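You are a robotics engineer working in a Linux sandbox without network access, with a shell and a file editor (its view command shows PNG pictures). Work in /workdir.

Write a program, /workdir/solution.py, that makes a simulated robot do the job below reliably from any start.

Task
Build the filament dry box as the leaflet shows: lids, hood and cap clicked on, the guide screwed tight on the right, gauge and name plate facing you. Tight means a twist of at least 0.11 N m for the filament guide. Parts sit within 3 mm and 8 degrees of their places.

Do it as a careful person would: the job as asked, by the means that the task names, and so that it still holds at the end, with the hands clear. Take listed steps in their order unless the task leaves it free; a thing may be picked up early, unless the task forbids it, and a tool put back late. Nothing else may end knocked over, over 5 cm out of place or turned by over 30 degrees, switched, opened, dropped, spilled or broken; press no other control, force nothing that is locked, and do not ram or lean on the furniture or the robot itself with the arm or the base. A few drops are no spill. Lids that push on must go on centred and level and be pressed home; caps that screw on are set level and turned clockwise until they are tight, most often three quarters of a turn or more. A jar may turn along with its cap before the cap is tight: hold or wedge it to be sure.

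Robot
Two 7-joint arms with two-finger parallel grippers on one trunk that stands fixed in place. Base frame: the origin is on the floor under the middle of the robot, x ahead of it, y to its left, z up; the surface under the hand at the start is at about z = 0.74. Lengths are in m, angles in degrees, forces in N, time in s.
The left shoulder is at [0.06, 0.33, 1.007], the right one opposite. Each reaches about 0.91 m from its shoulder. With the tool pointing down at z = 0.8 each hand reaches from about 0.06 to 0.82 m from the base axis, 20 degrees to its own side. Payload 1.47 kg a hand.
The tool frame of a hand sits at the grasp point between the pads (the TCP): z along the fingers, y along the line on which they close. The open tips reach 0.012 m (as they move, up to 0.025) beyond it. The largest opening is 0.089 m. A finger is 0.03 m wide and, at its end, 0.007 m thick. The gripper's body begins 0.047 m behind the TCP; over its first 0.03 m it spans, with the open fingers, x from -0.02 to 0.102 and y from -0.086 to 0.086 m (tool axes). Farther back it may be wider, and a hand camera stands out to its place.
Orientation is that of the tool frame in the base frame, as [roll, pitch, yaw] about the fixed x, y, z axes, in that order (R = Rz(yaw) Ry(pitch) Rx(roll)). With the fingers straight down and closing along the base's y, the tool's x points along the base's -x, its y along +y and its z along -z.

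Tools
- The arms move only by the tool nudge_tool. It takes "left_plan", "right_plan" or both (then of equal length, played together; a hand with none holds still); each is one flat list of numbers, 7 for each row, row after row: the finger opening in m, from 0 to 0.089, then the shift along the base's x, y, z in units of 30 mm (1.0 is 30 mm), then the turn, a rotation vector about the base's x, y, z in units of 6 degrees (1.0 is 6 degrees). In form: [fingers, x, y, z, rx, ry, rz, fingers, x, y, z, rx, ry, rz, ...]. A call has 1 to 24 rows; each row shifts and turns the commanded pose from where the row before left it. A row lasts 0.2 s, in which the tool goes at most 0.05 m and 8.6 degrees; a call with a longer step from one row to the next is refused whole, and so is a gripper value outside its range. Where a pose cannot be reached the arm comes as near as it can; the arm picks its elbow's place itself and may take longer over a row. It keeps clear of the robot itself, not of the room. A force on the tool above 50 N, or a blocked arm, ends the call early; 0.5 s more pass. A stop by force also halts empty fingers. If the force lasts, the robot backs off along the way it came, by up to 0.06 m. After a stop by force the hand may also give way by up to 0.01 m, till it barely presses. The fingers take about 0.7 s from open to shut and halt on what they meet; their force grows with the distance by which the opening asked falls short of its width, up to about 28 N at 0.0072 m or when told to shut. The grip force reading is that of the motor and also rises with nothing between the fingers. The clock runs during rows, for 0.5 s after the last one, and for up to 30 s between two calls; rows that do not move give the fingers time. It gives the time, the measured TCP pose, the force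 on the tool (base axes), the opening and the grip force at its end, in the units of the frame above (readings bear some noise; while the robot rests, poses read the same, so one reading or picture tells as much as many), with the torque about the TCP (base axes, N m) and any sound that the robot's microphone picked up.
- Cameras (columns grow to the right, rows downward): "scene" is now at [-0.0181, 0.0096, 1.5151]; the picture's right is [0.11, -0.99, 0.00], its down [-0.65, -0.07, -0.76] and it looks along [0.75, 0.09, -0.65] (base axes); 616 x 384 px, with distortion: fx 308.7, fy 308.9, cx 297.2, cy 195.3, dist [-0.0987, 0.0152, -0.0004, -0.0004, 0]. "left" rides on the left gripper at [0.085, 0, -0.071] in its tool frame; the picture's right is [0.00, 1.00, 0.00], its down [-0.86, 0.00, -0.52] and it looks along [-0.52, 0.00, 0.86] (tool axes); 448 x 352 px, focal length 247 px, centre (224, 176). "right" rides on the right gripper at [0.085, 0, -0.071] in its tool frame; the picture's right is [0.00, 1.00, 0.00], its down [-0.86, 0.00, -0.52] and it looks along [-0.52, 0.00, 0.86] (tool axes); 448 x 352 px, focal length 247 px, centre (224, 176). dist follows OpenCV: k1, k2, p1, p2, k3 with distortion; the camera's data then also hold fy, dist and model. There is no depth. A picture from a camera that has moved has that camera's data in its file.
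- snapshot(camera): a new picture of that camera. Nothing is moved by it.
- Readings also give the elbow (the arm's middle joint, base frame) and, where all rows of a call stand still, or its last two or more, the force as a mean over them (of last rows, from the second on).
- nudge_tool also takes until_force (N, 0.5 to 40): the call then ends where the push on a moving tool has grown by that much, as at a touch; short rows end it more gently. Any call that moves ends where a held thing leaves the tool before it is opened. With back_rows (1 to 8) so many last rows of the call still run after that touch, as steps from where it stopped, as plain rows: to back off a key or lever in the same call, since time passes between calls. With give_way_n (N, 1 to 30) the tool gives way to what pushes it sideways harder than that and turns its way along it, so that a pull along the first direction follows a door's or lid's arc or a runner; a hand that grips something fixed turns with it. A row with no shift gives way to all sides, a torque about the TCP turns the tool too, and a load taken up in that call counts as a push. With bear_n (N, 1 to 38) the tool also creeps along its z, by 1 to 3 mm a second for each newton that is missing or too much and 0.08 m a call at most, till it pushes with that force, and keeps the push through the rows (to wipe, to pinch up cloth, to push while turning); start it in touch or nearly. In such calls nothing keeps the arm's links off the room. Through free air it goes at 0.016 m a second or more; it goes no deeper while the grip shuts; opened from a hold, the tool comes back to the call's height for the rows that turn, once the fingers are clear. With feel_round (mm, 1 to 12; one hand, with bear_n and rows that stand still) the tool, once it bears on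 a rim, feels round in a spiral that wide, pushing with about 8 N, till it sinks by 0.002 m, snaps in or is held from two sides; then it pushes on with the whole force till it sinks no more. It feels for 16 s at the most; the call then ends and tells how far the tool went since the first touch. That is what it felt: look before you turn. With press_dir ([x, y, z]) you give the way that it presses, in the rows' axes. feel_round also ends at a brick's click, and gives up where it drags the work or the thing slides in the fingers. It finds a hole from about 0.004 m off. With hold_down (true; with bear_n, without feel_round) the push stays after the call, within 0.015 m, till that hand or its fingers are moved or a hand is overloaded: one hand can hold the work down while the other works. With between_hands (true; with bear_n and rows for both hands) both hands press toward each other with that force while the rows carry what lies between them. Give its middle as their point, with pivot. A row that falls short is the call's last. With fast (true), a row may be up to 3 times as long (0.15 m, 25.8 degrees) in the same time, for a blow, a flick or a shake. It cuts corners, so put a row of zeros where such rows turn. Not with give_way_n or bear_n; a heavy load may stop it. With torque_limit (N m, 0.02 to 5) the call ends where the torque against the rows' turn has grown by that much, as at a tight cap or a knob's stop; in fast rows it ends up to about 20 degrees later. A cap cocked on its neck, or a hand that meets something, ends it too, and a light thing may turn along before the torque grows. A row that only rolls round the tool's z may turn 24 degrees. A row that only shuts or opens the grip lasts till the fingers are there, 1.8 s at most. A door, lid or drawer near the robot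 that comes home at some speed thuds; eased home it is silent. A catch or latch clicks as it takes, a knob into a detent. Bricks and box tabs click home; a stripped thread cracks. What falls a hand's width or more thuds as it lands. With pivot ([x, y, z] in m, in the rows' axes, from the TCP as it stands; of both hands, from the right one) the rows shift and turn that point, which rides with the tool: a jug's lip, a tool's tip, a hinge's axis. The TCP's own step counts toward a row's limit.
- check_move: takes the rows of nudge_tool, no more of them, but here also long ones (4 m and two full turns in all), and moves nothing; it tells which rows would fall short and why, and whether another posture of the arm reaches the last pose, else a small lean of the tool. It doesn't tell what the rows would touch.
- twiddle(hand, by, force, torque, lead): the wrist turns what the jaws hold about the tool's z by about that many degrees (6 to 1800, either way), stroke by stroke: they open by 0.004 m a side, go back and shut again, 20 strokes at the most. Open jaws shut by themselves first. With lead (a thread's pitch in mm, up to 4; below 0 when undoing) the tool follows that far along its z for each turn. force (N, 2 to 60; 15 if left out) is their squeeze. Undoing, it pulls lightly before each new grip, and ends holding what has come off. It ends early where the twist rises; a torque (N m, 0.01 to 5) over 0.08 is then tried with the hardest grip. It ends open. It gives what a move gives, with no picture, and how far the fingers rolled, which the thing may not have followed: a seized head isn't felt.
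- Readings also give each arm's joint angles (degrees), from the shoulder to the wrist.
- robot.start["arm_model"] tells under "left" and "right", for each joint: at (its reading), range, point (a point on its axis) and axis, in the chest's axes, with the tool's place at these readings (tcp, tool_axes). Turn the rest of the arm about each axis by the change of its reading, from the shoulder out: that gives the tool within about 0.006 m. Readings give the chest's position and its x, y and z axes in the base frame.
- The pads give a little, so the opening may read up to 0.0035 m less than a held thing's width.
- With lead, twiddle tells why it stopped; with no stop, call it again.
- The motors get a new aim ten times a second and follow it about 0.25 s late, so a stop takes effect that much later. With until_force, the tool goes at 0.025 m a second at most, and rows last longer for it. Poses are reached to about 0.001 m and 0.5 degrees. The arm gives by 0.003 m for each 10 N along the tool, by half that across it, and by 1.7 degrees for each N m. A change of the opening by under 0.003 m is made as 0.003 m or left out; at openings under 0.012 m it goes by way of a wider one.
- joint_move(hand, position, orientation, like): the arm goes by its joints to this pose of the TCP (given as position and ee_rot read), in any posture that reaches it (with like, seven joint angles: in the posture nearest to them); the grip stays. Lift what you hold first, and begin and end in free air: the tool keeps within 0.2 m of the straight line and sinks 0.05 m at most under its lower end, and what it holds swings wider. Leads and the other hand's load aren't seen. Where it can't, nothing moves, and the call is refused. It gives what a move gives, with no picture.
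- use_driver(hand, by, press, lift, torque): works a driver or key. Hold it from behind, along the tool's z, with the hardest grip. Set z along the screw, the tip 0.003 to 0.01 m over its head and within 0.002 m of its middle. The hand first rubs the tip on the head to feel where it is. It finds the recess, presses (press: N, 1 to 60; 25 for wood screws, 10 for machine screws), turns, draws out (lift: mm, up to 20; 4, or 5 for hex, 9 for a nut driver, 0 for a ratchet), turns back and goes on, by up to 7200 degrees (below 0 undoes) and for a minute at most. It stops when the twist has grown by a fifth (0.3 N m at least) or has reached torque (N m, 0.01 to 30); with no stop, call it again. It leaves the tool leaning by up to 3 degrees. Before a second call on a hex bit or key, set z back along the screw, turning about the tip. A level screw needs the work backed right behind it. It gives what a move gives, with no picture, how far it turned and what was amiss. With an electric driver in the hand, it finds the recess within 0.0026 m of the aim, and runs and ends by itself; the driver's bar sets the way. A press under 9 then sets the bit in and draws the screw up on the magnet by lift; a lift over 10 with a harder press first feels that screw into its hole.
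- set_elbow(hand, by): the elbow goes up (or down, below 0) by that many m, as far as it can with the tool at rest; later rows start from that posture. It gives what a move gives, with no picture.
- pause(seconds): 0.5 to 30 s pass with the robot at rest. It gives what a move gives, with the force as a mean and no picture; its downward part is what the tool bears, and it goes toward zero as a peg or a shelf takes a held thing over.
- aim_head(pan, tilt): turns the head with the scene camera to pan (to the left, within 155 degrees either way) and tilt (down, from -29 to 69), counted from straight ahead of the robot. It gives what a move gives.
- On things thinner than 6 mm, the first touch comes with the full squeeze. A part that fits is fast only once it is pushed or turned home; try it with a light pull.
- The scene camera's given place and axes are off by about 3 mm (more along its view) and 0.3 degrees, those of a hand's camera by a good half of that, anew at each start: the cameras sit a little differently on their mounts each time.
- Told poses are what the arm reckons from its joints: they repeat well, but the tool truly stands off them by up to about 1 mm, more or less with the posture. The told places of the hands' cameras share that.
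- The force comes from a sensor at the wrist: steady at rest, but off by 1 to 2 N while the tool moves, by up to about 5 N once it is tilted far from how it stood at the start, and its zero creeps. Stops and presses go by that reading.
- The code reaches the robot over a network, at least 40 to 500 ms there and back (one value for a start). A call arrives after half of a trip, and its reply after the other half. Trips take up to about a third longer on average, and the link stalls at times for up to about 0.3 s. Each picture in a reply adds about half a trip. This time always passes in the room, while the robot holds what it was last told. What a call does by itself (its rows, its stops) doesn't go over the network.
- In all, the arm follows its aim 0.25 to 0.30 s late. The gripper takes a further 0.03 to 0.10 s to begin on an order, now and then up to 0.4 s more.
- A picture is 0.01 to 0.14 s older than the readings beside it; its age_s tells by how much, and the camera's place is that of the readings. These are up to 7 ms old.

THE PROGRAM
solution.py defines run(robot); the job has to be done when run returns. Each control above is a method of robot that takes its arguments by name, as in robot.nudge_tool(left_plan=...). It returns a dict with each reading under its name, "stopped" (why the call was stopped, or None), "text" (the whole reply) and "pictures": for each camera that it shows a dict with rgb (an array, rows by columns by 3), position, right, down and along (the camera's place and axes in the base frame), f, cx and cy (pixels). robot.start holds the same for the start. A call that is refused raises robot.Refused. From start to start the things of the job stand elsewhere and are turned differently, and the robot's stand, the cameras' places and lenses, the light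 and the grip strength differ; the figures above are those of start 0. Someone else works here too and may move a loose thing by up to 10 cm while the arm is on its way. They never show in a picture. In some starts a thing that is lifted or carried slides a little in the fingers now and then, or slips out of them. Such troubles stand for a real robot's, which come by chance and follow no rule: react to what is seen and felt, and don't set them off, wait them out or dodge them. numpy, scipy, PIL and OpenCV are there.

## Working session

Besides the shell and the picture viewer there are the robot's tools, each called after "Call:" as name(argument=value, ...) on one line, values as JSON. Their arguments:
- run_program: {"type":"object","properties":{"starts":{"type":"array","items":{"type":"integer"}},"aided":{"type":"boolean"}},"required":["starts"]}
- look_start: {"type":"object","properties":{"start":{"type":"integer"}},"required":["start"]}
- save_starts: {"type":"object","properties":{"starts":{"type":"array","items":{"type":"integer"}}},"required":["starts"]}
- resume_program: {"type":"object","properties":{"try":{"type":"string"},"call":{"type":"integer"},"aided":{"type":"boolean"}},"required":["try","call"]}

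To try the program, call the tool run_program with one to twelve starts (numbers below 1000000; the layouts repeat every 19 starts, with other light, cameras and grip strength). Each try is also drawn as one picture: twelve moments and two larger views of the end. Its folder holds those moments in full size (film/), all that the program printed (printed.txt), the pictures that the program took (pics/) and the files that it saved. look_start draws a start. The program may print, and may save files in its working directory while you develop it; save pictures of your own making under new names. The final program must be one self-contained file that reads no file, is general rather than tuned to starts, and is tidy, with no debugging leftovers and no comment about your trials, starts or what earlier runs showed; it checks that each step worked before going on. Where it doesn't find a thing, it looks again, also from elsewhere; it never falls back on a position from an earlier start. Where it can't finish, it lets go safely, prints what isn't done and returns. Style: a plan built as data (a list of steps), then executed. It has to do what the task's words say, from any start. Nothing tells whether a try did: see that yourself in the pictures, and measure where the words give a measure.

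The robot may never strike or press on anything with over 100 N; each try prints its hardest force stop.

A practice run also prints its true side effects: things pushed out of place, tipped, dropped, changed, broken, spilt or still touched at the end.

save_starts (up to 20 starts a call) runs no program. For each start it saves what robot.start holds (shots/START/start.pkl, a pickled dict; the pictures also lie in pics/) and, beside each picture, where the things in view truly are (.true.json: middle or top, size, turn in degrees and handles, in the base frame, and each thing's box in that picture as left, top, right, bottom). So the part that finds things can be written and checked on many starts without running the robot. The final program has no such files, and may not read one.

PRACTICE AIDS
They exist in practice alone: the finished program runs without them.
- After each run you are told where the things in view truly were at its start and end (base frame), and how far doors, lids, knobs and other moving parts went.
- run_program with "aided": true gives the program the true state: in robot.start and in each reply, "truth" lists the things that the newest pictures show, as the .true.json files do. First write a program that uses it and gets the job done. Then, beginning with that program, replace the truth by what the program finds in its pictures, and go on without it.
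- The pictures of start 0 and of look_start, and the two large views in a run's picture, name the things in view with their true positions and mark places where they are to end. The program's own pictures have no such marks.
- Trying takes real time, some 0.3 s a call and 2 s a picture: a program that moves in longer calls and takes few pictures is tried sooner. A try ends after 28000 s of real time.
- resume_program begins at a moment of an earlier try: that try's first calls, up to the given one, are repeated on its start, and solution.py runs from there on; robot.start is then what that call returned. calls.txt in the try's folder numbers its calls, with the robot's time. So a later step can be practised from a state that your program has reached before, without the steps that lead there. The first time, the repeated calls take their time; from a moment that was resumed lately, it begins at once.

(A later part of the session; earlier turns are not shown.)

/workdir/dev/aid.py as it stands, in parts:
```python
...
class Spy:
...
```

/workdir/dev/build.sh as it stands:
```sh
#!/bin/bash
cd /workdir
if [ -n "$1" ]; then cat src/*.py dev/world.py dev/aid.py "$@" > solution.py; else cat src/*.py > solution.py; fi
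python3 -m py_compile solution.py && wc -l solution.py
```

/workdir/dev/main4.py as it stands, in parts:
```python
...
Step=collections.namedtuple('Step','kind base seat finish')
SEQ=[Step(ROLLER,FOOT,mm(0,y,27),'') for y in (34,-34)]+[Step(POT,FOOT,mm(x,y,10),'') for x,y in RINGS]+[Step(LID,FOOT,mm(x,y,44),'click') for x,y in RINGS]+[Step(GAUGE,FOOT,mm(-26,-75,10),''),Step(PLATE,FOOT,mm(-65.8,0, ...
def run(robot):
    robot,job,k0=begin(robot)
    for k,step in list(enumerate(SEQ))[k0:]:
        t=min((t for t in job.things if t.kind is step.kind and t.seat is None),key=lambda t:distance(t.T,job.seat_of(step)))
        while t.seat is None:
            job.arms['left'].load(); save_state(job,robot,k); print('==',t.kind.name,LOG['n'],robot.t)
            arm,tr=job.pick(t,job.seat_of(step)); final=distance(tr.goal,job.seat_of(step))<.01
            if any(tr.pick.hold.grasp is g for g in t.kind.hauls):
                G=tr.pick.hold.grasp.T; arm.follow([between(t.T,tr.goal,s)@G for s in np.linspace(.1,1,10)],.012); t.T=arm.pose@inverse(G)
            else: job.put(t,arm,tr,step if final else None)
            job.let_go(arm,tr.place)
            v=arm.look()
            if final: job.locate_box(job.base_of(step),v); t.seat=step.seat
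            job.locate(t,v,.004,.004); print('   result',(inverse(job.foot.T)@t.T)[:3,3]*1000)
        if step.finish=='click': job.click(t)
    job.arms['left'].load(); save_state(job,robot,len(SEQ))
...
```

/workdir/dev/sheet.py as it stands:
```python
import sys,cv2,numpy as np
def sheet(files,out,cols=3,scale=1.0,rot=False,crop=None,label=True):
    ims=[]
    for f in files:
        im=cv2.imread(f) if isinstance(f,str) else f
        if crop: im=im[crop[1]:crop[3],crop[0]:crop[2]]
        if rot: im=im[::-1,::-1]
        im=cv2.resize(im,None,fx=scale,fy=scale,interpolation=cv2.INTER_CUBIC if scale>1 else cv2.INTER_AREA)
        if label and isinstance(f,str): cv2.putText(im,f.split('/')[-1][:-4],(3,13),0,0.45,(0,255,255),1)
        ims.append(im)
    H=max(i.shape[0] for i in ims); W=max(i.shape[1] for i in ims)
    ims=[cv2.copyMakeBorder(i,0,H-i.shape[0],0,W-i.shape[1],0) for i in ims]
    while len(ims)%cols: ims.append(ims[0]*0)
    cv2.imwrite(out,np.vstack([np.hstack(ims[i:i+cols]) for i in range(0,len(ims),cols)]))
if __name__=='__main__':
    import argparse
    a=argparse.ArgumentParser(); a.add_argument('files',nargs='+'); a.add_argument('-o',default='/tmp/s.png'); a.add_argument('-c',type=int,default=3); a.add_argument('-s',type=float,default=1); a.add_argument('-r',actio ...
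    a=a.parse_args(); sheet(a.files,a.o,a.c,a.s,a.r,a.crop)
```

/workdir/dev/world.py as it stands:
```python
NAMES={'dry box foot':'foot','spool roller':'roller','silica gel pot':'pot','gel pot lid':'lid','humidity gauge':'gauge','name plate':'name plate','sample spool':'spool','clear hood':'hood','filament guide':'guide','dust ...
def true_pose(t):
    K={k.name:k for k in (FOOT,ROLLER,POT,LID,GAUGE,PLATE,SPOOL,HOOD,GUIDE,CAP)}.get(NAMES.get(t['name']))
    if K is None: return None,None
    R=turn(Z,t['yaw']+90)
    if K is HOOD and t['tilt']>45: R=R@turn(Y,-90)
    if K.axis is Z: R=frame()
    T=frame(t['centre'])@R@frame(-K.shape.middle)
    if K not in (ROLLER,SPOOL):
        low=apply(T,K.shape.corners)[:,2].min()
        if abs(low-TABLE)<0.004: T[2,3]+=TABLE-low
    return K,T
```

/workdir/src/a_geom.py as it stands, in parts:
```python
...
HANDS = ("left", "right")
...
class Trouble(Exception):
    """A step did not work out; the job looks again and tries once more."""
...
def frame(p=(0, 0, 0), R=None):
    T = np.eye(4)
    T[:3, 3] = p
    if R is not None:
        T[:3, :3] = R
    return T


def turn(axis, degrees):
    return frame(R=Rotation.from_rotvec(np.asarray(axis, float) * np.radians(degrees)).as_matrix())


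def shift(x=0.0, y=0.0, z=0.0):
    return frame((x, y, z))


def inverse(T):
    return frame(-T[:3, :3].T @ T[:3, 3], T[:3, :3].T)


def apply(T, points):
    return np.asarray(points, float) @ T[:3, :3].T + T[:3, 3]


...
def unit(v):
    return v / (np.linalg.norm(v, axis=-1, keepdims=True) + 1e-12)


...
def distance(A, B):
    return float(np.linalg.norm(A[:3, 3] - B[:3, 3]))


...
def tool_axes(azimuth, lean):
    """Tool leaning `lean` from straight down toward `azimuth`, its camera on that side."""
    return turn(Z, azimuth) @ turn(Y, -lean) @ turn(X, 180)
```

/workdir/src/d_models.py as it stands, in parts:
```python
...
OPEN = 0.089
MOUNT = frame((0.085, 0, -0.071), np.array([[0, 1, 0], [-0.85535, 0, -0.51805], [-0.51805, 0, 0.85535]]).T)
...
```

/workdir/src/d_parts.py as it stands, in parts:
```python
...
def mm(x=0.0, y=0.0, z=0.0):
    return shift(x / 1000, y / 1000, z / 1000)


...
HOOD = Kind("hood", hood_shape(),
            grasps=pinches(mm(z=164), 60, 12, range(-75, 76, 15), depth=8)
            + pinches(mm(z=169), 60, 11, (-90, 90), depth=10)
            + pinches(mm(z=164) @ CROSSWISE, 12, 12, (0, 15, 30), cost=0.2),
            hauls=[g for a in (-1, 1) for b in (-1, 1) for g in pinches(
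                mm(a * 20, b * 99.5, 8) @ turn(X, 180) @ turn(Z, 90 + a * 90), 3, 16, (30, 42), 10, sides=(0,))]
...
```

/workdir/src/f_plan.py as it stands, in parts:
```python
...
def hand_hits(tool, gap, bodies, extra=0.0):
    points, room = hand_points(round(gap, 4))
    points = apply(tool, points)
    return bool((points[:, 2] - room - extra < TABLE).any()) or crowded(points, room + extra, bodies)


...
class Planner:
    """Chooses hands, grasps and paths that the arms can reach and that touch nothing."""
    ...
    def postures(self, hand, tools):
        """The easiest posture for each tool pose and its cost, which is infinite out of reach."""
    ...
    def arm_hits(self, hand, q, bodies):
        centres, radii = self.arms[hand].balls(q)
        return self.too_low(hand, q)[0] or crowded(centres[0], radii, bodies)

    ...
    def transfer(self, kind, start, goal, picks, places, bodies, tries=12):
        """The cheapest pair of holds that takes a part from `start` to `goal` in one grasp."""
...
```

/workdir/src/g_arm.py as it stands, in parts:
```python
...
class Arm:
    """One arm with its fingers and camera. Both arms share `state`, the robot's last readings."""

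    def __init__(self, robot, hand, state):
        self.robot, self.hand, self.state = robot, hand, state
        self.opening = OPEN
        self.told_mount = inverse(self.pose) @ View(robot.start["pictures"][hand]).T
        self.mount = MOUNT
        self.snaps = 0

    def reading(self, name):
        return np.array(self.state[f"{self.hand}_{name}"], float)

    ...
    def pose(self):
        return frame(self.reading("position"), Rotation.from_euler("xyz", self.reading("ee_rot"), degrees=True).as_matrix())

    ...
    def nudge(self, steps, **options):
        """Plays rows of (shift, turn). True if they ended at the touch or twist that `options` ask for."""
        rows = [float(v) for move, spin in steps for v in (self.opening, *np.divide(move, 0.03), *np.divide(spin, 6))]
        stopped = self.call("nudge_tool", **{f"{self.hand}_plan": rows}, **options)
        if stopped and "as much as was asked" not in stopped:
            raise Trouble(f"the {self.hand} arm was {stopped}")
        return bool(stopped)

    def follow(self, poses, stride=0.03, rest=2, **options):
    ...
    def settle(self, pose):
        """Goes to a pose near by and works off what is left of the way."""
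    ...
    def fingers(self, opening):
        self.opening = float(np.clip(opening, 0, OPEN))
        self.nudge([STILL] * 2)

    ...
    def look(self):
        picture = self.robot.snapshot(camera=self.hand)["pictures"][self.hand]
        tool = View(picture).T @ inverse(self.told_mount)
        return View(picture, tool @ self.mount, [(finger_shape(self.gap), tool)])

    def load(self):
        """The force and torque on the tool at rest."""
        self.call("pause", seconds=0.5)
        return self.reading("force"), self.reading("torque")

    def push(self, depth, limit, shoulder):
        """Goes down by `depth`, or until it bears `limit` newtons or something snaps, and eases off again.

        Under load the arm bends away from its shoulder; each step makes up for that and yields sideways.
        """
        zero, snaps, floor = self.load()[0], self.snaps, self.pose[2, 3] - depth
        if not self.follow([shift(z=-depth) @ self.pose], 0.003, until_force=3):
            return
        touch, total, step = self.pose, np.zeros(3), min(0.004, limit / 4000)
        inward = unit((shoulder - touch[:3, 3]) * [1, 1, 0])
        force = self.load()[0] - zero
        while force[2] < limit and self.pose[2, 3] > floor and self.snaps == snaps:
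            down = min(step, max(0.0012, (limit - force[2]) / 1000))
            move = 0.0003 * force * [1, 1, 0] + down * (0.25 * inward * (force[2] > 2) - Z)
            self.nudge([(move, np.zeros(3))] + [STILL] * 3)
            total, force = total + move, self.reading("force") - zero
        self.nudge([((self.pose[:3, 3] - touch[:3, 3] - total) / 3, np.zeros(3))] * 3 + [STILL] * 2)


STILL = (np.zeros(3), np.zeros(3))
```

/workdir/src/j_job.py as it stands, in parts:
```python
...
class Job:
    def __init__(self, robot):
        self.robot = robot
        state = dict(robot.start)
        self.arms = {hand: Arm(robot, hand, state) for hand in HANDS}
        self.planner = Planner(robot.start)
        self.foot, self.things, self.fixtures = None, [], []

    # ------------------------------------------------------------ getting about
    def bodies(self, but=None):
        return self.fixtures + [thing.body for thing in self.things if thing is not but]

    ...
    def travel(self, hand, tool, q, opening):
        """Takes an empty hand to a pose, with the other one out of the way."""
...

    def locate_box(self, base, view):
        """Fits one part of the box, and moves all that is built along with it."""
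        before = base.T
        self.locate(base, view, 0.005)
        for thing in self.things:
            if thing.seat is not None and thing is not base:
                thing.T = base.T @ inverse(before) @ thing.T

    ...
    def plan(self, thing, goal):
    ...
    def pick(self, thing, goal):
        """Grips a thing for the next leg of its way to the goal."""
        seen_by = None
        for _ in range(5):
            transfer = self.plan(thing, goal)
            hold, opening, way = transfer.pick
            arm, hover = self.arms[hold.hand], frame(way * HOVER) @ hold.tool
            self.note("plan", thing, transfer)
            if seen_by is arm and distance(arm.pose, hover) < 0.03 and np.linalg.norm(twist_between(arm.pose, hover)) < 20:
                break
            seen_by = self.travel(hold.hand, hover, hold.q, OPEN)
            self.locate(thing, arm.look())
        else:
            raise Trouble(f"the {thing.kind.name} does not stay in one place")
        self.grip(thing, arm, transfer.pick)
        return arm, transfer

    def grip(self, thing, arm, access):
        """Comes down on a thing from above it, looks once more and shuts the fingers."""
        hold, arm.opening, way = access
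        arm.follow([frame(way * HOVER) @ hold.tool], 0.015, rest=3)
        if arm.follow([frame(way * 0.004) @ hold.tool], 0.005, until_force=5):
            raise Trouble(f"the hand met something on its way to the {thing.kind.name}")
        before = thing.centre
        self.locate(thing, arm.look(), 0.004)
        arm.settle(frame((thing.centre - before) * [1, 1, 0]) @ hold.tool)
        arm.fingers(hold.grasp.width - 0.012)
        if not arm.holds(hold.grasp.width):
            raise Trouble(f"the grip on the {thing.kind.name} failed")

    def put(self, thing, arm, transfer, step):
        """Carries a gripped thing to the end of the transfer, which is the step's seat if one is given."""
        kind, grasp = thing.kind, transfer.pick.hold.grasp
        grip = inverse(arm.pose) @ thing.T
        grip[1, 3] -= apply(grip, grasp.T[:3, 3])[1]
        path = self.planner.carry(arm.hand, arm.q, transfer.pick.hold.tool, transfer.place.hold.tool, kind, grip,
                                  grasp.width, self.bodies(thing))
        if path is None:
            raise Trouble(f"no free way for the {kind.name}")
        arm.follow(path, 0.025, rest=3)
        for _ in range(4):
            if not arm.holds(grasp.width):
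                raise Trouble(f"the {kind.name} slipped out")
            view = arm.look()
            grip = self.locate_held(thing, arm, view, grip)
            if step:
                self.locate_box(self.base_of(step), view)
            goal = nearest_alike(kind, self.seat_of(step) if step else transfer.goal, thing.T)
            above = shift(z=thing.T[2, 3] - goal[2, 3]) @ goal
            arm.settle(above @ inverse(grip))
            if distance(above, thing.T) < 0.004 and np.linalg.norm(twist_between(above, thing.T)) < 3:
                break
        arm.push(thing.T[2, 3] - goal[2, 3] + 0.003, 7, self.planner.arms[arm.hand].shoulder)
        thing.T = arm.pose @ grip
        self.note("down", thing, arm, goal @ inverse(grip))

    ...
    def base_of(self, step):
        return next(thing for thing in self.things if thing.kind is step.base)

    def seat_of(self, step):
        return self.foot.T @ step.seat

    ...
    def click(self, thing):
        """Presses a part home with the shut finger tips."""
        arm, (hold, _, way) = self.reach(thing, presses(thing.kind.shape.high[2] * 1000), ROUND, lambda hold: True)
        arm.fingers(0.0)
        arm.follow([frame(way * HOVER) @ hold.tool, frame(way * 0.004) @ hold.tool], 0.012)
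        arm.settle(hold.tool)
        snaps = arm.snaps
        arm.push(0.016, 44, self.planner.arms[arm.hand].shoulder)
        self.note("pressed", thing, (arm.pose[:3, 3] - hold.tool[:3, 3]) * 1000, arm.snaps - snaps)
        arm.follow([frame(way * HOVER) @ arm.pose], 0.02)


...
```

```bash
cd /workdir/runs/011_start0 && grep -E '^   #(9[9]|10[0-9]|11[01]|29[0-9]|31[5-9]|32[0-2]|24[3-9]|25[0-1]) ' log.txt | sed 's/ q \[.*\] / /' | cut -c1-130; ls pics | tail -8; cd /workdir; python3 dev/sheet.py $(ls runs/011_start0/pics/*.png | tail -5) runs/011_start0/pics/*314*.png -c 3 -s 0.9
```

```text
   #100 nudge l t157 p [679.  -75.8 816.3] F [0.2, 0.2, 0.2] M [-0.01, 0.05, -0.01] g 0.0296 27.8  
   #102 nudge l t161 p [679.5 -75.8 800.3] F [0.1, 0.0, 0.2] M [0.04, 0.04, 0.0] g 0.0296 27.8 STOP 
   #104 nudge l t163 p [679.6 -76.  800.8] F [-1.3, 1.1, 3.0] M [0.05, 0.08, 0.0] g 0.0296 27.9  
   #105 nudge l t165 p [678.5 -75.6 796.9] F [-0.1, 0.2, 0.1] M [0.0, 0.0, 0.0] g 0.0296 28.0  
   #106 nudge l t166 p [678.4 -75.6 795.5] F [-0.2, 0.0, 0.3] M [0.03, 0.0, 0.01] g 0.0296 28.1  
   #107 nudge l t167 p [678.7 -75.8 795.4] F [-0.4, 0.3, 2.9] M [0.02, 0.03, 0.01] g 0.0296 27.7  
   #108 nudge l t169 p [678.6 -75.7 795.4] F [0.0, -0.2, 4.4] M [0.01, 0.01, 0.02] g 0.0296 28.2  
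   #109 nudge l t170 p [678.6 -75.7 795.4] F [-0.1, -0.1, 5.4] M [0.04, 0.06, 0.01] g 0.0296 27.6  
   #110 nudge l t172 p [678.7 -75.8 795.4] F [-1.1, 0.7, 7.9] M [0.09, 0.14, 0.0] g 0.0296 28.1  
   #111 nudge l t173 p [678.7 -75.9 795.4] F [-0.1, 0.2, 1.0] M [-0.01, -0.01, 0.01] g 0.0296 28.1  
   #244 nudge l t381 p [648.2  70.9 823.4] F [-0.3, 0.0, 0.8] M [0.05, 0.01, 0.0] g 0.0 22.8 STOP 
   #246 nudge l t383 p [648.2  70.3 823.3] F [-0.9, 0.4, 5.4] M [0.07, 0.09, 0.0] g 0.0 22.7  
   #247 nudge l t385 p [648.3  70.3 823.1] F [-1.4, 0.7, 9.7] M [0.12, 0.14, 0.01] g 0.0 22.0  
   #248 nudge l t386 p [648.4  70.5 822.9] F [-1.6, 0.4, 14.5] M [0.16, 0.17, 0.02] g 0.0 21.9  
   #249 nudge l t388 p [648.   70.4 822.4] F [-0.2, 0.1, 17.1] M [0.2, 0.15, 0.02] g 0.0 22.3  
   #250 nudge l t389 p [648.1  70.8 821.9] F [-2.4, 1.3, 22.6] M [0.2, 0.24, 0.0] g 0.0 22.2  {'heard': 'snap'}
   #251 nudge l t391 p [647.8  70.7 822.2] F [-0.6, -0.1, 1.4] M [0.05, 0.02, 0.01] g 0.0 22.1  
   #291 nudge l t454 p [594.4   3.4 810.6] F [0.0, -0.1, 0.2] M [0.04, 0.02, 0.01] g 0.008 28.1  
   #293 nudge l t458 p [594.4   3.9 792.8] F [-0.3, 0.1, 0.7] M [0.07, -0.01, 0.03] g 0.008 27.5 STOP 
   #295 nudge l t460 p [594.6   3.7 793.1] F [-1.9, 1.0, 4.0] M [0.12, 0.02, 0.08] g 0.008 28.1  
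   #296 nudge l t462 p [594.4   3.8 793.1] F [-0.9, 0.3, 5.9] M [0.08, 0.03, 0.06] g 0.008 27.8  
   #297 nudge l t463 p [594.3   3.9 793. ] F [-1.8, 1.0, 7.6] M [-0.03, 0.03, 0.02] g 0.008 27.6  
   #298 nudge l t465 p [593.8   4.1 793.6] F [-0.1, 0.0, 0.2] M [0.03, 0.0, 0.01] g 0.008 27.4  
   #299 nudge l t466 p [593.9   3.1 793.7] F [-0.1, 0.1, 0.4] M [0.03, 0.0, 0.02] g 0.0199 0.0  
   #315 nudge l t492 p [660.2  45.7 872.7] F [-0.6, 0.7, -2.0] M [0.18, -0.04, 0.16] g 0.0441 27.8  
   #317 nudge l t496 p [660.2  46.2 853.2] F [-0.6, 0.8, -1.4] M [0.13, -0.04, 0.18] g 0.0441 27.7 STOP 
   #319 nudge l t498 p [660.6  46.3 852.9] F [-1.1, 1.3, 2.1] M [0.0, 0.03, 0.14] g 0.0441 27.8  
   #320 nudge l t500 p [660.3  46.5 852.8] F [0.3, 0.4, 4.9] M [-0.12, 0.04, 0.2] g 0.0441 28.0  
   #321 nudge l t501 p [660.7  46.5 852.7] F [-1.7, 2.0, 6.7] M [-0.16, 0.14, 0.11] g 0.0441 28.0  
   #322 nudge l t503 p [660.6  46.3 853.1] F [-0.5, 0.3, 1.8] M [0.0, 0.02, 0.17] g 0.0441 27.7  
407_right.json
407_right.png
411_right.json
411_right.png
414_right.json
414_right.png
420_right.json
420_right.png[ WARN:0@0.042] global loadsave.cpp:275 findDecoder imread_('runs/011_start0/pics/*314*.png'): can't open/read file: check file path/integrity
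Traceback (most recent call last):
  File "/workdir/dev/sheet.py", line 18, in <module>
    a=a.parse_args(); sheet(a.files,a.o,a.c,a.s,a.r,a.crop)
                      ~~~~~^^^^^^^^^^^^^^^^^^^^^^^^^^^^^^^^
  File "/workdir/dev/sheet.py", line 8, in sheet
    im=cv2.resize(im,None,fx=scale,fy=scale,interpolation=cv2.INTER_CUBIC if scale>1 else cv2.INTER_AREA)
cv2.error: OpenCV(4.12.0) /io/opencv/modules/imgproc/src/resize.cpp:4208: error: (-215:Assertion failed) !ssize.empty() in function 'resize'
```

View /tmp/s.png

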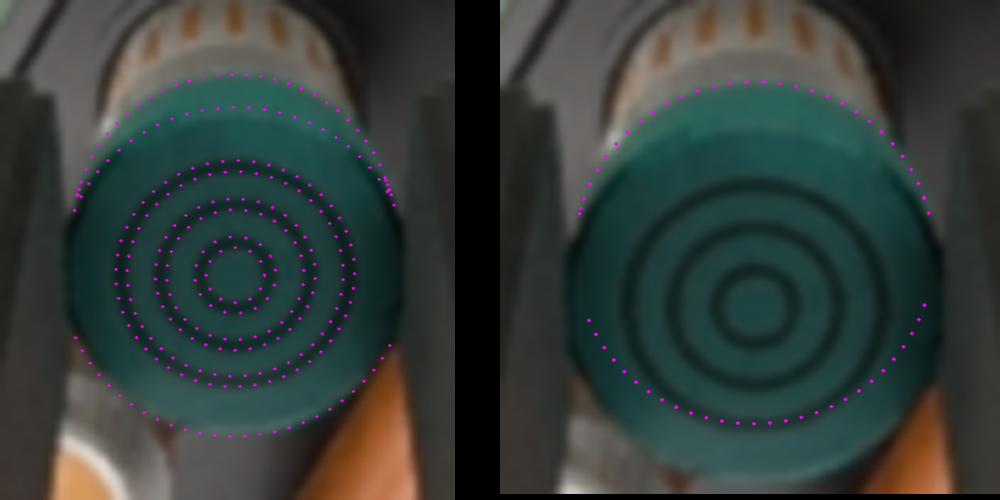

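```bash
cd /workdir; ls runs/011_start0/pics/*.png | tail -20 | xargs -n1 basename | tr '\n' ' '; python3 dev/sheet.py $(ls runs/011_start0/pics/*.png | tail -17 | sed -n '1p;2p;5p;15p;16p;17p') -c 3 -s 0.9
```

```text
306_left.png 318_left.png 324_left.png 327_left.png 332_left.png 344_left.png 349_left.png 352_left.png 358_left.png 369_left.png 376_right.png 379_right.png 385_right.png 391_right.png 394_right.png 400_right.png 407_right.png 411_right.png 414_right.png 420_right.png 
```

View /tmp/s.png

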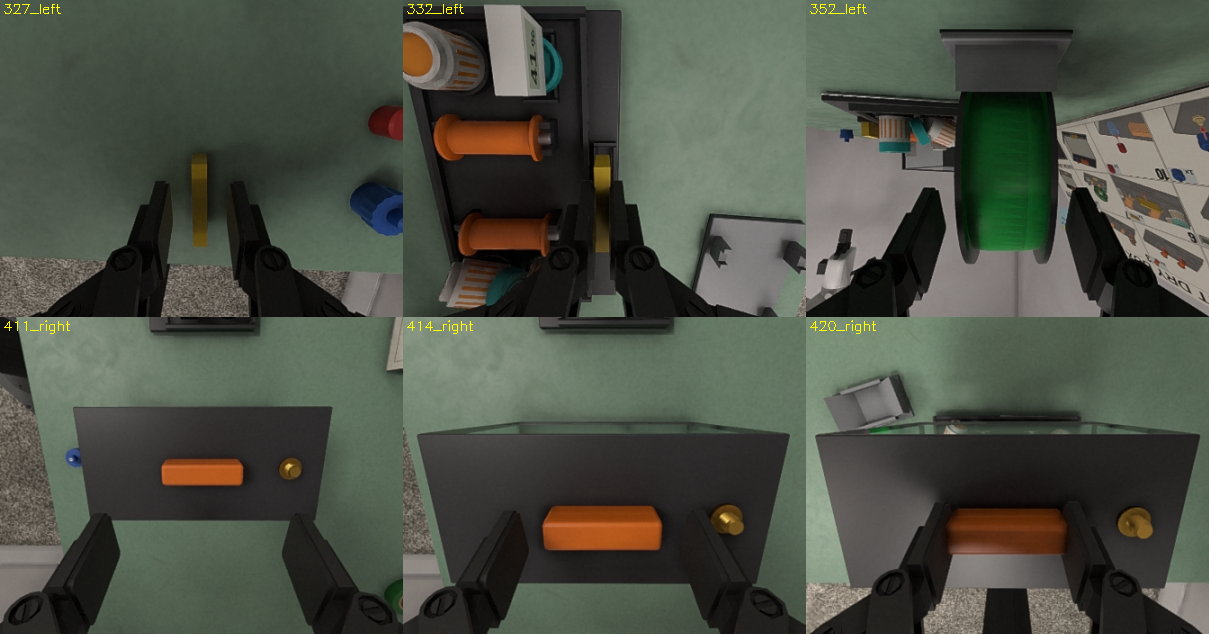

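```bash
cd /workdir && cat > dev/main3.py <<'E'
VERBOSE=True
def run(robot):
    S=dict(robot.start); robot=Spy(robot)
    class A(Arm):
        def __init__(s,robot,hand,state): s.robot,s.hand,s.state,s.opening,s.snaps=robot,hand,state,0.0,0
    arm=A(robot,'left',S); P0=arm.pose
    for dx,dy in ((0,0),(.0015,0),(0,-.002),(-.001,.002)):
        arm.follow([shift(z=.006)@arm.pose],.005); arm.settle(shift(dx,dy,.003)@P0)
        inward=unit((np.array([.06,.33,1])-P0[:3,3])*[1,1,0])
        r=robot.nudge_tool(left_plan=[0.,0,0,0,0,0,0]*3,bear_n=8,feel_round=3,press_dir=unit(.25*inward-Z).tolist()); S.update(r)
        print((arm.pose-P0)[:3,3]*1000,[l for l in r['text'].split('\n') if not l.startswith(('left','right','chest','head'))])
        arm.nudge([(Z*.003,np.zeros(3))]*3+[STILL]*2)
E
dev/build.sh dev/main3.py
```

```text
1261 solution.py
```

Call:
resume_program(try="011_start0", call=293, aided=true)

```text
start 0: the program ran to its end; ended at 522 s after 20 calls; force stops 0; side effects: drybox plate is still touched; picture: runs/012_start0/film.png
truly, at the start (base frame, m): spool roller middle [0.478, 0.131, 0.763], turned -95.0 degrees; spool roller middle [0.473, 0.061, 0.763], turned -95.0 degrees; silica gel pot middle [0.621, 0.263, 0.76], turned 141.0 degrees; silica gel pot middle [0.621, 0.355, 0.76], turned 167.0 degrees; silica gel pot middle [0.776, -0.012, 0.76], turned 50.0 degrees; humidity gauge middle [0.479, -0.017, 0.756], turned 158.0 degrees; name plate middle [0.471, -0.158, 0.752], turned 4.0 degrees; sample spool middle [0.73, 0.197, 0.806], turned -74.0 degrees; gel pot lid middle [0.514, 0.253, 0.745], turned -49.0 degrees; gel pot lid middle [0.514, 0.312, 0.745], turned -88.0 degrees; gel pot lid middle [0.484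, 0.386, 0.745], turned -168.0 degrees; clear hood middle [0.72, -0.271, 0.789], turned 43.0 degrees; filament guide middle [0.47, -0.269, 0.755], turned -162.0 degrees; dust cap middle [0.521, -0.264, 0.748], turned -90.0 degrees; roller holder middle [0.476, 0.097, 0.751], turned -95.0 degrees; dry box foot middle [0.65, 0.0, 0.756], turned -90.0 degrees
truly, at the end (base frame, m): spool roller middle [0.631, -0.036, 0.767], turned -90.0 degrees; spool roller middle [0.63, 0.031, 0.767], turned -90.0 degrees; silica gel pot middle [0.652, -0.079, 0.77], turned 113.0 degrees; silica gel pot middle [0.607, 0.074, 0.77], turned 138.0 degrees; humidity gauge middle [0.608, -0.078, 0.785], turned -89.0 degrees; name plate middle [0.584, 0.013, 0.764], turned -90.0 degrees; sample spool middle [0.73, 0.197, 0.806], turned -74.0 degrees; gel pot lid middle [0.633, 0.078, 0.771], turned -86.0 degrees; gel pot lid middle [0.608, -0.077, 0.763], turned -42.0 degrees; gel pot lid middle [0.607, 0.074, 0.79], turned 162.0 degrees; clear hood middle [0.72, -0.271, 0.789], turned 43.0 degrees; filament guide middle [0.47, -0.269, 0.755], turned -162.0 degrees; dust cap middle [0.521, -0.264, 0.748], turned -90.0 degrees; dry box foot middle [0.62, -0.003, 0.756], turned -90.0 degrees; roller holder middle [0.475, 0.096, 0.751], turned -95.0 degrees; spool holder middle [0.73, 0.197, 0.753], turned -74.0 degrees
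008 27.7 q [  2  43  31  96 -11  39 -59] stopped in row 3 (left hand): it sank and bears again, or is held from two sides; the commanded pose is now the measured one {'the left tool went since the first touch': [0.0047, 0.0054, -0.007]}
[ 6.   5.3 -4.7] ['time_s: 486.5', 'the left tool went since the first touch: [0.0047, 0.0054, -0.007]', 'stopped in row 3 (left hand): it sank and bears again, or is held from two sides; the commanded pose is now the measured one']
   #10 nudge l t488 p [600.7   9.2 797.3] F [-0.3, -0.3, 0.1] M [0.06, -0.02, 0.02] g 0.008 28.4 q [  1  42  31  96 -11  40 -59]  
   #11 nudge l t490 p [600.7   9.3 802.8] F [-0.4, -0.1, 0.3] M [0.04, -0.03, 0.02] g 0.008 28.3 q [  1  42  32  96 -11  41 -59]  
   #12 nudge l t491 p [594.6   0.9 796.4] F [-0.2, -0.3, 0.4] M [0.08, -0.01, 0.02] g 0.008 27.7 q [  2  42  31  96 -11  40 -57]  
   #13 nudge l t492 p [594.4   2.2 795.3] F [-0.3, -0.2, 0.5] M [0.06, -0.03, 0.03] g 0.008 27.9 q [  2  42  31  96 -10  40 -58]  
   #14 nudge l t503 p [591.1   6.  790. ] F [0.0, 0.0, 0.3] M [0.02, 0.02, 0.01] g 0.008 27.8 q [  1  42  31  99 -10  37 -57] stopped in row 3 (left hand): it sank and bears again, or is held from two sides; the commanded pose is now the measured one {'the left tool went since the first touch': [-0.0036, 0.004, -0.0052]}
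[-3.5  2.1 -2.8] ['time_s: 502.9', 'the left tool went since the first touch: [-0.0036, 0.004, -0.0052]', 'stopped in row 3 (left hand): it sank and bears again, or is held from two sides; the commanded pose is now the measured one']
   #15 nudge l t504 p [591.5   6.  799.5] F [0.0, 0.3, 0.4] M [-0.01, 0.02, 0.0] g 0.008 27.2 q [  1  41  32  99 -10  38 -57]  
   #16 nudge l t506 p [591.    5.7 805.8] F [-0.2, 0.1, 0.4] M [0.03, -0.01, 0.02] g 0.008 28.3 q [  1  40  32  98 -10  39 -57]  
   #17 nudge l t507 p [594.1   6.  794.9] F [-0.2, 0.2, 0.5] M [0.01, -0.01, 0.02] g 0.008 28.0 q [  2  42  31  97 -11  40 -58]  
   #18 nudge l t508 p [594.    6.2 796.1] F [-0.2, 0.2, 0.2] M [0.01, -0.02, 0.02] g 0.008 27.9 q [  2  42  31  97 -11  40 -58]  
   #19 nudge l t520 p [585.   14.5 788.3] F [1.6, -1.2, 7.1] M [-0.18, -0.12, 0.1] g 0.008 27.8 q [  0  40  32 101 -10  37 -58]  {'the left tool went since the first touch': [-0.0072, 0.0072, 0.0]}
[-9.6 10.6 -4.5] ['time_s: 519.9', 'the left tool went since the first touch: [-0.0072, 0.0072, 0.0]']
   #20 nudge l t522 p [584.   17.2 789.9] F [3.4, 0.0, -0.5] M [0.01, -0.12, 0.12] g 0.008 28.4 q [  0  40  32 101 -10  38 -58]
```

```bash
cd /workdir && cat > dev/main3.py <<'E'
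VERBOSE=False
def run(robot):
    S=dict(robot.start); robot=Spy(robot)
    class A(Arm):
        def __init__(s,robot,hand,state): s.robot,s.hand,s.state,s.opening,s.snaps=robot,hand,state,0.0,0
    arm=A(robot,'left',S); P0=arm.pose
    for dx,dy in ((0,0),(.001,0),(0,-.003),(-.001,0),(0,.001),(.0015,-.001)):
        arm.follow([shift(z=.014)@arm.pose],.005); arm.settle(shift(dx,dy,.008)@P0); F0=arm.load()[0]
        arm.follow([shift(z=-.018)@arm.pose],.003,until_force=2); F=arm.load()[0]-F0
        print('touch',(arm.pose-P0)[:3,3]*1000,F)
        for k in range(3):
            if arm.pose[2,3]<P0[2,3]-.004: break
            a=np.radians(np.arange(0,721,90)); r=.0006*(k+1)*np.r_[0,np.ones(7),0]
            P=np.c_[r*np.cos(a),r*np.sin(a),0*a]; W=np.outer(np.r_[0,1,1,-1,-1,1,-1,0,0]*1.,Z)
            arm.nudge([(.0003*F*[1,1,0]-Z*max(0,3.5-F[2])*.001,np.zeros(3))]+list(zip(np.diff(P,axis=0),np.diff(W,axis=0)))+[STILL]*3); F=arm.reading('force')-F0
            print('   wig',(arm.pose-P0)[:3,3]*1000,F)
    arm.follow([shift(z=.014)@arm.pose],.005)
E
dev/build.sh dev/main3.py
```

```text
1266 solution.py
```

Call:
resume_program(try="011_start0", call=293, aided=true)

```text
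start 0: the program ran to its end; ended at 537 s after 45 calls; force stops 0; side effects: drybox plate is still touched; picture: runs/013_start0/film.png
truly, at the start (base frame, m): spool roller middle [0.478, 0.131, 0.763], turned -95.0 degrees; spool roller middle [0.473, 0.061, 0.763], turned -95.0 degrees; silica gel pot middle [0.621, 0.263, 0.76], turned 141.0 degrees; silica gel pot middle [0.621, 0.355, 0.76], turned 167.0 degrees; silica gel pot middle [0.776, -0.012, 0.76], turned 50.0 degrees; humidity gauge middle [0.479, -0.017, 0.756], turned 158.0 degrees; name plate middle [0.471, -0.158, 0.752], turned 4.0 degrees; sample spool middle [0.73, 0.197, 0.806], turned -74.0 degrees; gel pot lid middle [0.514, 0.253, 0.745], turned -49.0 degrees; gel pot lid middle [0.514, 0.312, 0.745], turned -88.0 degrees; gel pot lid middle [0.484, 0.386, 0.745], turned -168.0 degrees; clear hood middle [0.72, -0.271, 0.789], turned 43.0 degrees; filament guide middle [0.47, -0.269, 0.755], turned -162.0 degrees; dust cap middle [0.521, -0.264, 0.748], turned -90.0 degrees; roller holder middle [0.476, 0.097, 0.751], turned -95.0 degrees; dry box foot middle [0.65, 0.0, 0.756], turned -90.0 degrees
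truly, at the end (base frame, m): spool roller middle [0.661, -0.034, 0.767], turned -91.0 degrees; spool roller middle [0.66, 0.034, 0.767], turned -91.0 degrees; silica gel pot middle [0.682, -0.077, 0.77], turned 112.0 degrees; silica gel pot middle [0.638, 0.077, 0.77], turned 137.0 degrees; silica gel pot middle [0.688, 0.074, 0.77], turned 57.0 degrees; humidity gauge middle [0.634, -0.076, 0.785], turned -90.0 degrees; name plate middle [0.594, -0.001, 0.775], turned -90.0 degrees; sample spool middle [0.73, 0.197, 0.806], turned -74.0 degrees; gel pot lid middle [0.664, 0.08, 0.772], turned -84.0 degrees; gel pot lid middle [0.635, -0.075, 0.763], turned -44.0 degrees; gel pot lid middle [0.638, 0.077, 0.79], turned 162.0 degrees; clear hood middle [0.72, -0.271, 0.789], turned 43.0 degrees; filament guide middle [0.47, -0.269, 0.755], turned -162.0 degrees; dust cap middle [0.521, -0.264, 0.748], turned -90.0 degrees; dry box foot middle [0.65, 0.0, 0.756], turned -90.0 degrees; roller holder middle [0.475, 0.096, 0.751], turned -95.0 degrees
   #4 nudge l t464 p [594.4   4.  788.5] F [-0.4, 0.2, 0.9] M [0.04, -0.04, 0.03] g 0.008 28.2 q [  2  43  31  96 -11  39 -58] STOP 
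touch [-0.2  0.1 -4.3] [-0.3  0.4  0.2]
   #9 nudge l t470 p [595.7   4.3 793.9] F [-0.7, 0.1, 0.7] M [0.04, -0.03, 0.04] g 0.008 28.2 q [  2  42  31  96 -11  40 -58] STOP 
touch [1.2 0.2 1.3] [0.  0.2 0.2]
   wig [ 0.5 -0.1  0.4] [-2.7  1.8  4.3]
   wig [ 0.   1.  -1.6] [-0.1 -0.1  0.4]
   wig [ 0.   0.2 -4.2] [-1.3 -0.9  2.9]
   #17 nudge l t486 p [594.9   0.8 795.3] F [-0.3, 0.4, 0.7] M [-0.02, -0.03, 0.02] g 0.008 28.0 q [  2  42  31  96 -11  40 -57] STOP 
touch [ 0.3 -3.1  2.5] [0.1 0.5 0.2]
   wig [ 0.8 -3.6  2.5] [ 0.2 -0.6  3.5]
   wig [ 0.7 -3.8  2.4] [-0.3  0.3  4. ]
   wig [ 0.6 -4.   2.4] [-1.2  0.2  4.2]
   #25 nudge l t501 p [594.    3.8 793.3] F [-0.3, 0.5, 0.7] M [0.02, -0.03, 0.03] g 0.008 27.6 q [  2  42  31  96 -11  40 -58] STOP 
touch [-0.5 -0.3  0.7] [-0.1  0.3  0.2]
   wig [-0.3  0.1 -2.9] [-0.4  2.7 -0.1]
   wig [-0.2  0.1 -4.5] [-0.4  1.3  4.1]
   #33 nudge l t515 p [594.1   4.  792.9] F [-0.1, 0.0, 0.3] M [0.03, 0.01, 0.01] g 0.008 28.1 q [  2  42  31  96 -11  40 -58] STOP 
touch [-0.5  0.1  0. ] [-0.4  0.2 -0.2]
   wig [-0.5  0.9 -4.1] [-0.2 -0.1 -0.4]
   #40 nudge l t526 p [595.6   2.7 794.3] F [-0.7, 0.5, 0.8] M [0.01, -0.06, 0.02] g 0.008 28.2 q [  2  43  31  96 -11  40 -58] STOP 
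touch [ 1.1 -1.4  1.7] [0.  0.2 0.4]
   wig [ 0.7 -0.9  1.3] [-2.3  1.8  5.2]
   wig [-0.2  0.  -2.2] [-0.1  1.9 -0.2]
   wig [ 0.   0.1 -4.5] [-2.3  0.9  3.3]
```

```bash
cd /workdir && python3 - <<'E'
s=open('src/g_arm.py').read()
i=s.index('    def push(')
s=s[:i]+'''    def lower(self, depth):
        """Sets a held thing down by about `depth`, wiggling it where it catches. Gives the way left."""
        zero, floor, force = self.load()[0], self.pose[2, 3] - depth, np.zeros(3)
        for radius in (0.0007, 0.0012, 0.0018, 0.0018, None):
            if force[2] < 1.5:
                self.follow([shift(z=floor - 0.004 - self.pose[2, 3]) @ self.pose], 0.003, until_force=2.5)
                force = self.load()[0] - zero
            if self.pose[2, 3] - floor < 0.0018 or radius is None:
                break
            ring = radius * np.array([(0, 0, 0)] + [Y, -X, -Y, X, Y, -X, -Y] + [(0, 0, 0)])
            sway = np.outer((0, 1, 1, -1, -1, 1, -1, 0, 0), Z)
            lean = 0.0003 * force * [1, 1, 0] - 0.001 * (3.5 - force[2]) * Z
            self.nudge([(lean, 0 * Z), *zip(np.diff(ring, axis=0), np.diff(sway, axis=0))] + [STILL] * 3)
            force = self.reading("force") - zero
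        return self.pose[2, 3] - floor

    def press(self, depth, limit):
        """Goes down by `depth`, or until it bears `limit` newtons or something snaps, and eases off again.

        Under load the arm bends away from its shoulder; each step makes up for that and yields sideways.
        """
        zero, snaps, floor = self.load()[0], self.snaps, self.pose[2, 3] - depth
        if not self.follow([shift(z=-depth) @ self.pose], 0.003, until_force=3):
            return
        touch, total = self.pose, np.zeros(3)
        inward = unit((self.shoulder - touch[:3, 3]) * [1, 1, 0])
        force = self.load()[0] - zero
        while force[2] < limit and self.pose[2, 3] > floor and self.snaps == snaps:
            down = np.clip((limit - force[2]) / 1200, 0.001, 0.004)
            move = 0.0003 * force * [1, 1, 0] + down * (0.25 * inward * (force[2] > 2) - Z)
            self.nudge([(move, 0 * Z)] + [STILL] * 3)
            total, force = total + move, self.reading("force") - zero
        self.nudge([((self.pose[:3, 3] - touch[:3, 3] - total) / 3, 0 * Z)] * 3 + [STILL] * 2)


STILL = (np.zeros(3), np.zeros(3))
'''
s=s.replace('''    def __init__(self, robot, hand, state):
        self.robot, self.hand, self.state = robot, hand, state
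''','''    def __init__(self, robot, hand, state, shoulder):
        self.robot, self.hand, self.state, self.shoulder = robot, hand, state, shoulder
''')
open('src/g_arm.py','w').write(s)
s=open('src/j_job.py').read()
s=s.replace('''        self.arms = {hand: Arm(robot, hand, state) for hand in HANDS}
        self.planner = Planner(robot.start)
''','''        self.planner = Planner(robot.start)
        self.arms = {hand: Arm(robot, hand, state, self.planner.arms[hand].shoulder) for hand in HANDS}
''')
s=s.replace("arm.push(0.016, 44, self.planner.arms[arm.hand].shoulder)","arm.press(0.016, 44)")
s=s.replace('''        self.grip(thing, arm, transfer.pick)
        return arm, transfer
''','''        return arm, transfer, self.grip(thing, arm, transfer.pick)
''')
s=s.replace('''looks once more and shuts the fingers."""
        hold, arm.opening, way = access
''','''looks once more and shuts the fingers. Gives its frame in the tool's."""
        hold, arm.opening, way = access
        grip = inverse(hold.tool) @ thing.T
''').replace('''            raise Trouble(f"the grip on the {thing.kind.name} failed")
''','''            raise Trouble(f"the grip on the {thing.kind.name} failed")
        return grip
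''')
s=s.replace("def put(self, thing, arm, transfer, step):","def put(self, thing, arm, transfer, grip, step):").replace('''        grip = inverse(arm.pose) @ thing.T
        grip[1, 3] -= apply(grip, grasp.T[:3, 3])[1]
''','')
s=s.replace('''            if step:
                self.locate_box''','''            if step and kind is not HOOD:
                self.locate_box''')
s=s.replace('''        arm.push(thing.T[2, 3] - goal[2, 3] + 0.003, 7, self.planner.arms[arm.hand].shoulder)
''','''        arm.lower((arm.pose @ grip)[2, 3] - goal[2, 3])
''')
s=s.replace('''    def locate_box(''','''    def study(self, point, hands=HANDS, azimuths=range(-90, 91, 30), slopes=(90, 75, 60), span=0.22):
        """Takes a hand's camera to where it looks at a point from one of these directions. Gives the arm."""
        eyes = [frame(point) @ tool_axes(azimuth, 121 - slope) @ frame(R=MOUNT[:3, :3]) @ turn(X, -12) @ shift(z=-span)
                for azimuth in azimuths for slope in slopes]
        tools = np.array(eyes) @ inverse(MOUNT)
        options = [(cost + distance(self.arms[hand].pose, tool), hand, tool, q) for hand in hands
                   for tool, q, cost in zip(tools, *self.planner.postures(hand, tools)) if np.isfinite(cost)]
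        for _, hand, tool, q in sorted(options, key=lambda option: option[0]):
            if not hand_hits(tool, OPEN, self.bodies(), 0.015) and not self.planner.arm_hits(hand, q, self.bodies()):
                return self.travel(hand, tool, q, OPEN)
        raise Trouble("no hand can get a look there")

    def locate_box(''')
open('src/j_job.py','w').write(s)
s=open('dev/main4.py').read()
s=s.replace("            arm,tr=job.pick(t,job.seat_of(step));","""            if t.kind is HOOD and t.T[2,2]>.9: job.locate_box(job.foot,job.study(job.foot.centre,[job.plan(t,job.seat_of(step)).pick.hold.hand]).look())
            arm,tr,grip=job.pick(t,job.seat_of(step));""").replace("job.put(t,arm,tr,step","job.put(t,arm,tr,grip,step").replace("if final: job.locate_box(job.base_of(step),v); t.seat=step.seat","if final and t.kind is not HOOD: job.locate_box(job.base_of(step),v)\n            if final: t.seat=step.seat").replace("mm(x,y,44)","mm(x,y,44.5)")
open('dev/main4.py','w').write(s)
E
dev/build.sh dev/main4.py
```

```text
1298 solution.py
```

Call:
run_program(starts=[0], aided=true)

```text
start 0: the program ran to its end; ended at 127 s after 83 calls; force stops 0; side effects: none; picture: runs/014_start0/film.png
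truly, at the start (base frame, m): spool roller middle [0.478, 0.131, 0.763], turned -95.0 degrees; spool roller middle [0.473, 0.061, 0.763], turned -95.0 degrees; silica gel pot middle [0.621, 0.263, 0.76], turned 141.0 degrees; silica gel pot middle [0.621, 0.355, 0.76], turned 167.0 degrees; silica gel pot middle [0.776, -0.012, 0.76], turned 50.0 degrees; humidity gauge middle [0.479, -0.017, 0.756], turned 158.0 degrees; name plate middle [0.471, -0.158, 0.752], turned 4.0 degrees; sample spool middle [0.73, 0.197, 0.806], turned -74.0 degrees; gel pot lid middle [0.514, 0.253, 0.745], turned -49.0 degrees; gel pot lid middle [0.514, 0.312, 0.745], turned -88.0 degrees; gel pot lid middle [0.484, 0.386, 0.745], turned -168.0 degrees; clear hood middle [0.72, -0.271, 0.789], turned 43.0 degrees; filament guide middle [0.47, -0.269, 0.755], turned -162.0 degrees; dust cap middle [0.521, -0.264, 0.748], turned -90.0 degrees; roller holder middle [0.476, 0.097, 0.751], turned -95.0 degrees; dry box foot middle [0.65, 0.0, 0.756], turned -90.0 degrees
truly, at the end (base frame, m): spool roller middle [0.661, -0.034, 0.767], turned -90.0 degrees; spool roller middle [0.66, 0.034, 0.767], turned -91.0 degrees; silica gel pot middle [0.584, 0.182, 0.76], turned 139.0 degrees; silica gel pot middle [0.621, 0.355, 0.76], turned 167.0 degrees; silica gel pot middle [0.682, 0.077, 0.77], turned 49.0 degrees; humidity gauge middle [0.479, -0.017, 0.756], turned 158.0 degrees; name plate middle [0.471, -0.158, 0.752], turned 4.0 degrees; sample spool middle [0.73, 0.197, 0.806], turned -74.0 degrees; gel pot lid middle [0.514, 0.253, 0.745], turned -49.0 degrees; gel pot lid middle [0.514, 0.312, 0.745], turned -88.0 degrees; gel pot lid middle [0.484, 0.386, 0.745], turned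 -168.0 degrees; clear hood middle [0.72, -0.271, 0.789], turned 43.0 degrees; filament guide middle [0.47, -0.269, 0.755], turned -162.0 degrees; dust cap middle [0.521, -0.264, 0.748], turned -90.0 degrees; spool holder middle [0.73, 0.197, 0.753], turned -74.0 degrees; roller holder middle [0.476, 0.096, 0.751], turned -94.0 degrees
turn arm, transfer, self.grip(thing, arm, transfer.pick)
                          ~~~~~~~~~^^^^^^^^^^^^^^^^^^^^^^^^^^^
  File "solution.py", line 1112, in grip
    self.locate(thing, arm.look(), 0.004)
    ~~~~~~~~~~~^^^^^^^^^^^^^^^^^^^^^^^^^^
  File "solution.py", line 1029, in locate
    raise Trouble(f"the {thing.kind.name} is not where it was")
<run_path>.Trouble: the pot is not where it was
```

```bash
cd /workdir/runs/014_start0; sed -n '/== pot/,$p' log.txt | tail -42 | head -28| sed 's/ M \[.*\] g/ g/' | cut -c1-150
```

```text
   #62 nudge r t97 p [764.2 -18.2 790.2] F [-0.1, 0.6, 0.6] g 0.054 0.1 q [16 56 10 75 -8 19 -3]  
 #63 locate pot moved [-0.07  0.54  0.09] [0. 0. 0.] s0.76/1.00 est-true [-0.85  0.19 -0.24] tilt 0
   #64 nudge r t99 p [765.8 -17.3 785.7] F [0.0, 0.6, 0.7] g 0.054 0.1 q [16 57 10 74 -8 20 -4]  
   #65 nudge r t100 p [765.8 -17.3 785.9] F [-0.1, 0.6, 0.9] g 0.03 27.8 q [16 57 10 74 -8 20 -4]  
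   #66 nudge r t103 p [671.6  70.9 817. ] F [0.1, 0.5, 0.5] g 0.03 28.0 q [ 31  45   2  89 -11  16  12]  
 #67 held pot moved [0.16 0.38 0.37] [-0.27 -0.41  0.  ] s0.69/0.93 est-true [-1.15  0.54  0.22] tilt 1
 #67 locate foot moved [0.3  0.31 0.56] [ 0.    0.   -0.08] s0.49/0.34 est-true [-1.11  0.06 -0.27] tilt 0 yaw -0.2
   #68 nudge r t105 p [671.7  71.3 817.2] F [0.2, 0.2, 0.4] g 0.03 27.6 q [ 30  45   4  89 -10  16  12]  
   #70 nudge r t108 p [672.3  72.1 796. ] F [0.1, 0.6, 0.9] g 0.03 28.2 q [ 31  48   3  89 -11  14  12] STOP 
 #71 down pot tool-goal [0.36 1.04 0.49] in foot [22.31 78.16 10.49]
   #72 nudge r t111 p [672.4  72.1 796.1] F [0.1, 0.5, 0.9] g 0.0355 0.1 q [ 31  48   3  89 -11  14  12]  
   #73 nudge r t113 p [644.1  56.1 852.3] F [0.0, 0.3, 0.8] g 0.0355 0.1 q [ 30  36   4  99 -11  16  12]  
 #74 locate foot moved [ 0.33 -0.09  0.58] [0.   0.   0.07] s0.65/0.53 est-true [-0.78 -0.04  0.31] tilt 0 yaw -0.1
 #74 locate pot moved [ 0.15 -0.46  0.42] [0. 0. 0.] s0.73/1.00 est-true [-0.4   0.61  0.64] tilt 0
   result [22.23 77.76 10.33]
== pot 75 114.2
 #75 plan pot l2 lean 15 open 0.054/0.036 q [  9  25  -2 122  -3  18  10] to [681.09 -77.09 750.56]
   #76 nudge r t116 p [643.7  56.  980.2] F [0.1, 0.5, 0.9] g 0.0355 0.1 q [28 25  7 93 -8 32  9]  
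   #77 joint r t118 p [ 379.2 -500.6 1070.4] F [0.0, 0.4, -0.1] g 0.0355 0.0 q [-28 -30  -3 130   4  71 -31]  
   #78 joint l t120 p [599.9 261.9 980.5] F [-0.4, -0.3, 0.6] g 0.0887 0.1 q [  6   4   2 115  -3  47  10]  
   #79 nudge l t122 p [598.7 263.8 846.9] F [0.0, -0.1, 0.4] g 0.0887 0.2 q [  9  15  -2 125  -2  26  10]  
 #80 locate pot moved [ 1.1  -0.31  0.15] [0. 0. 0.] s0.66/1.00 est-true [ 1.1  -0.31 -0.1 ] tilt 0
 #80 plan pot l2 lean 15 open 0.054/0.036 q [  9  25  -2 122  -3  18  10] to [681.09 -77.09 750.56]
   #81 nudge l t123 p [601.2 263.3 847.4] F [-0.1, 0.0, 0.4] g 0.054 0.0 q [ 10  15  -2 124  -3  26  10]  
   #82 nudge l t127 p [616.3 263.5 788.5] F [-0.2, 0.0, 0.4] g 0.054 0.1 q [  9  25  -2 122  -3  18  10]  
 #83 locate pot moved [ 0.72 -1.95 -0.01] [0. 0. 0.] s0.02/1.00 est-true [38.81 78.74 -0.11] tilt 0
Traceback (most recent call last):
  File "solution.py", line 1273, in g
```

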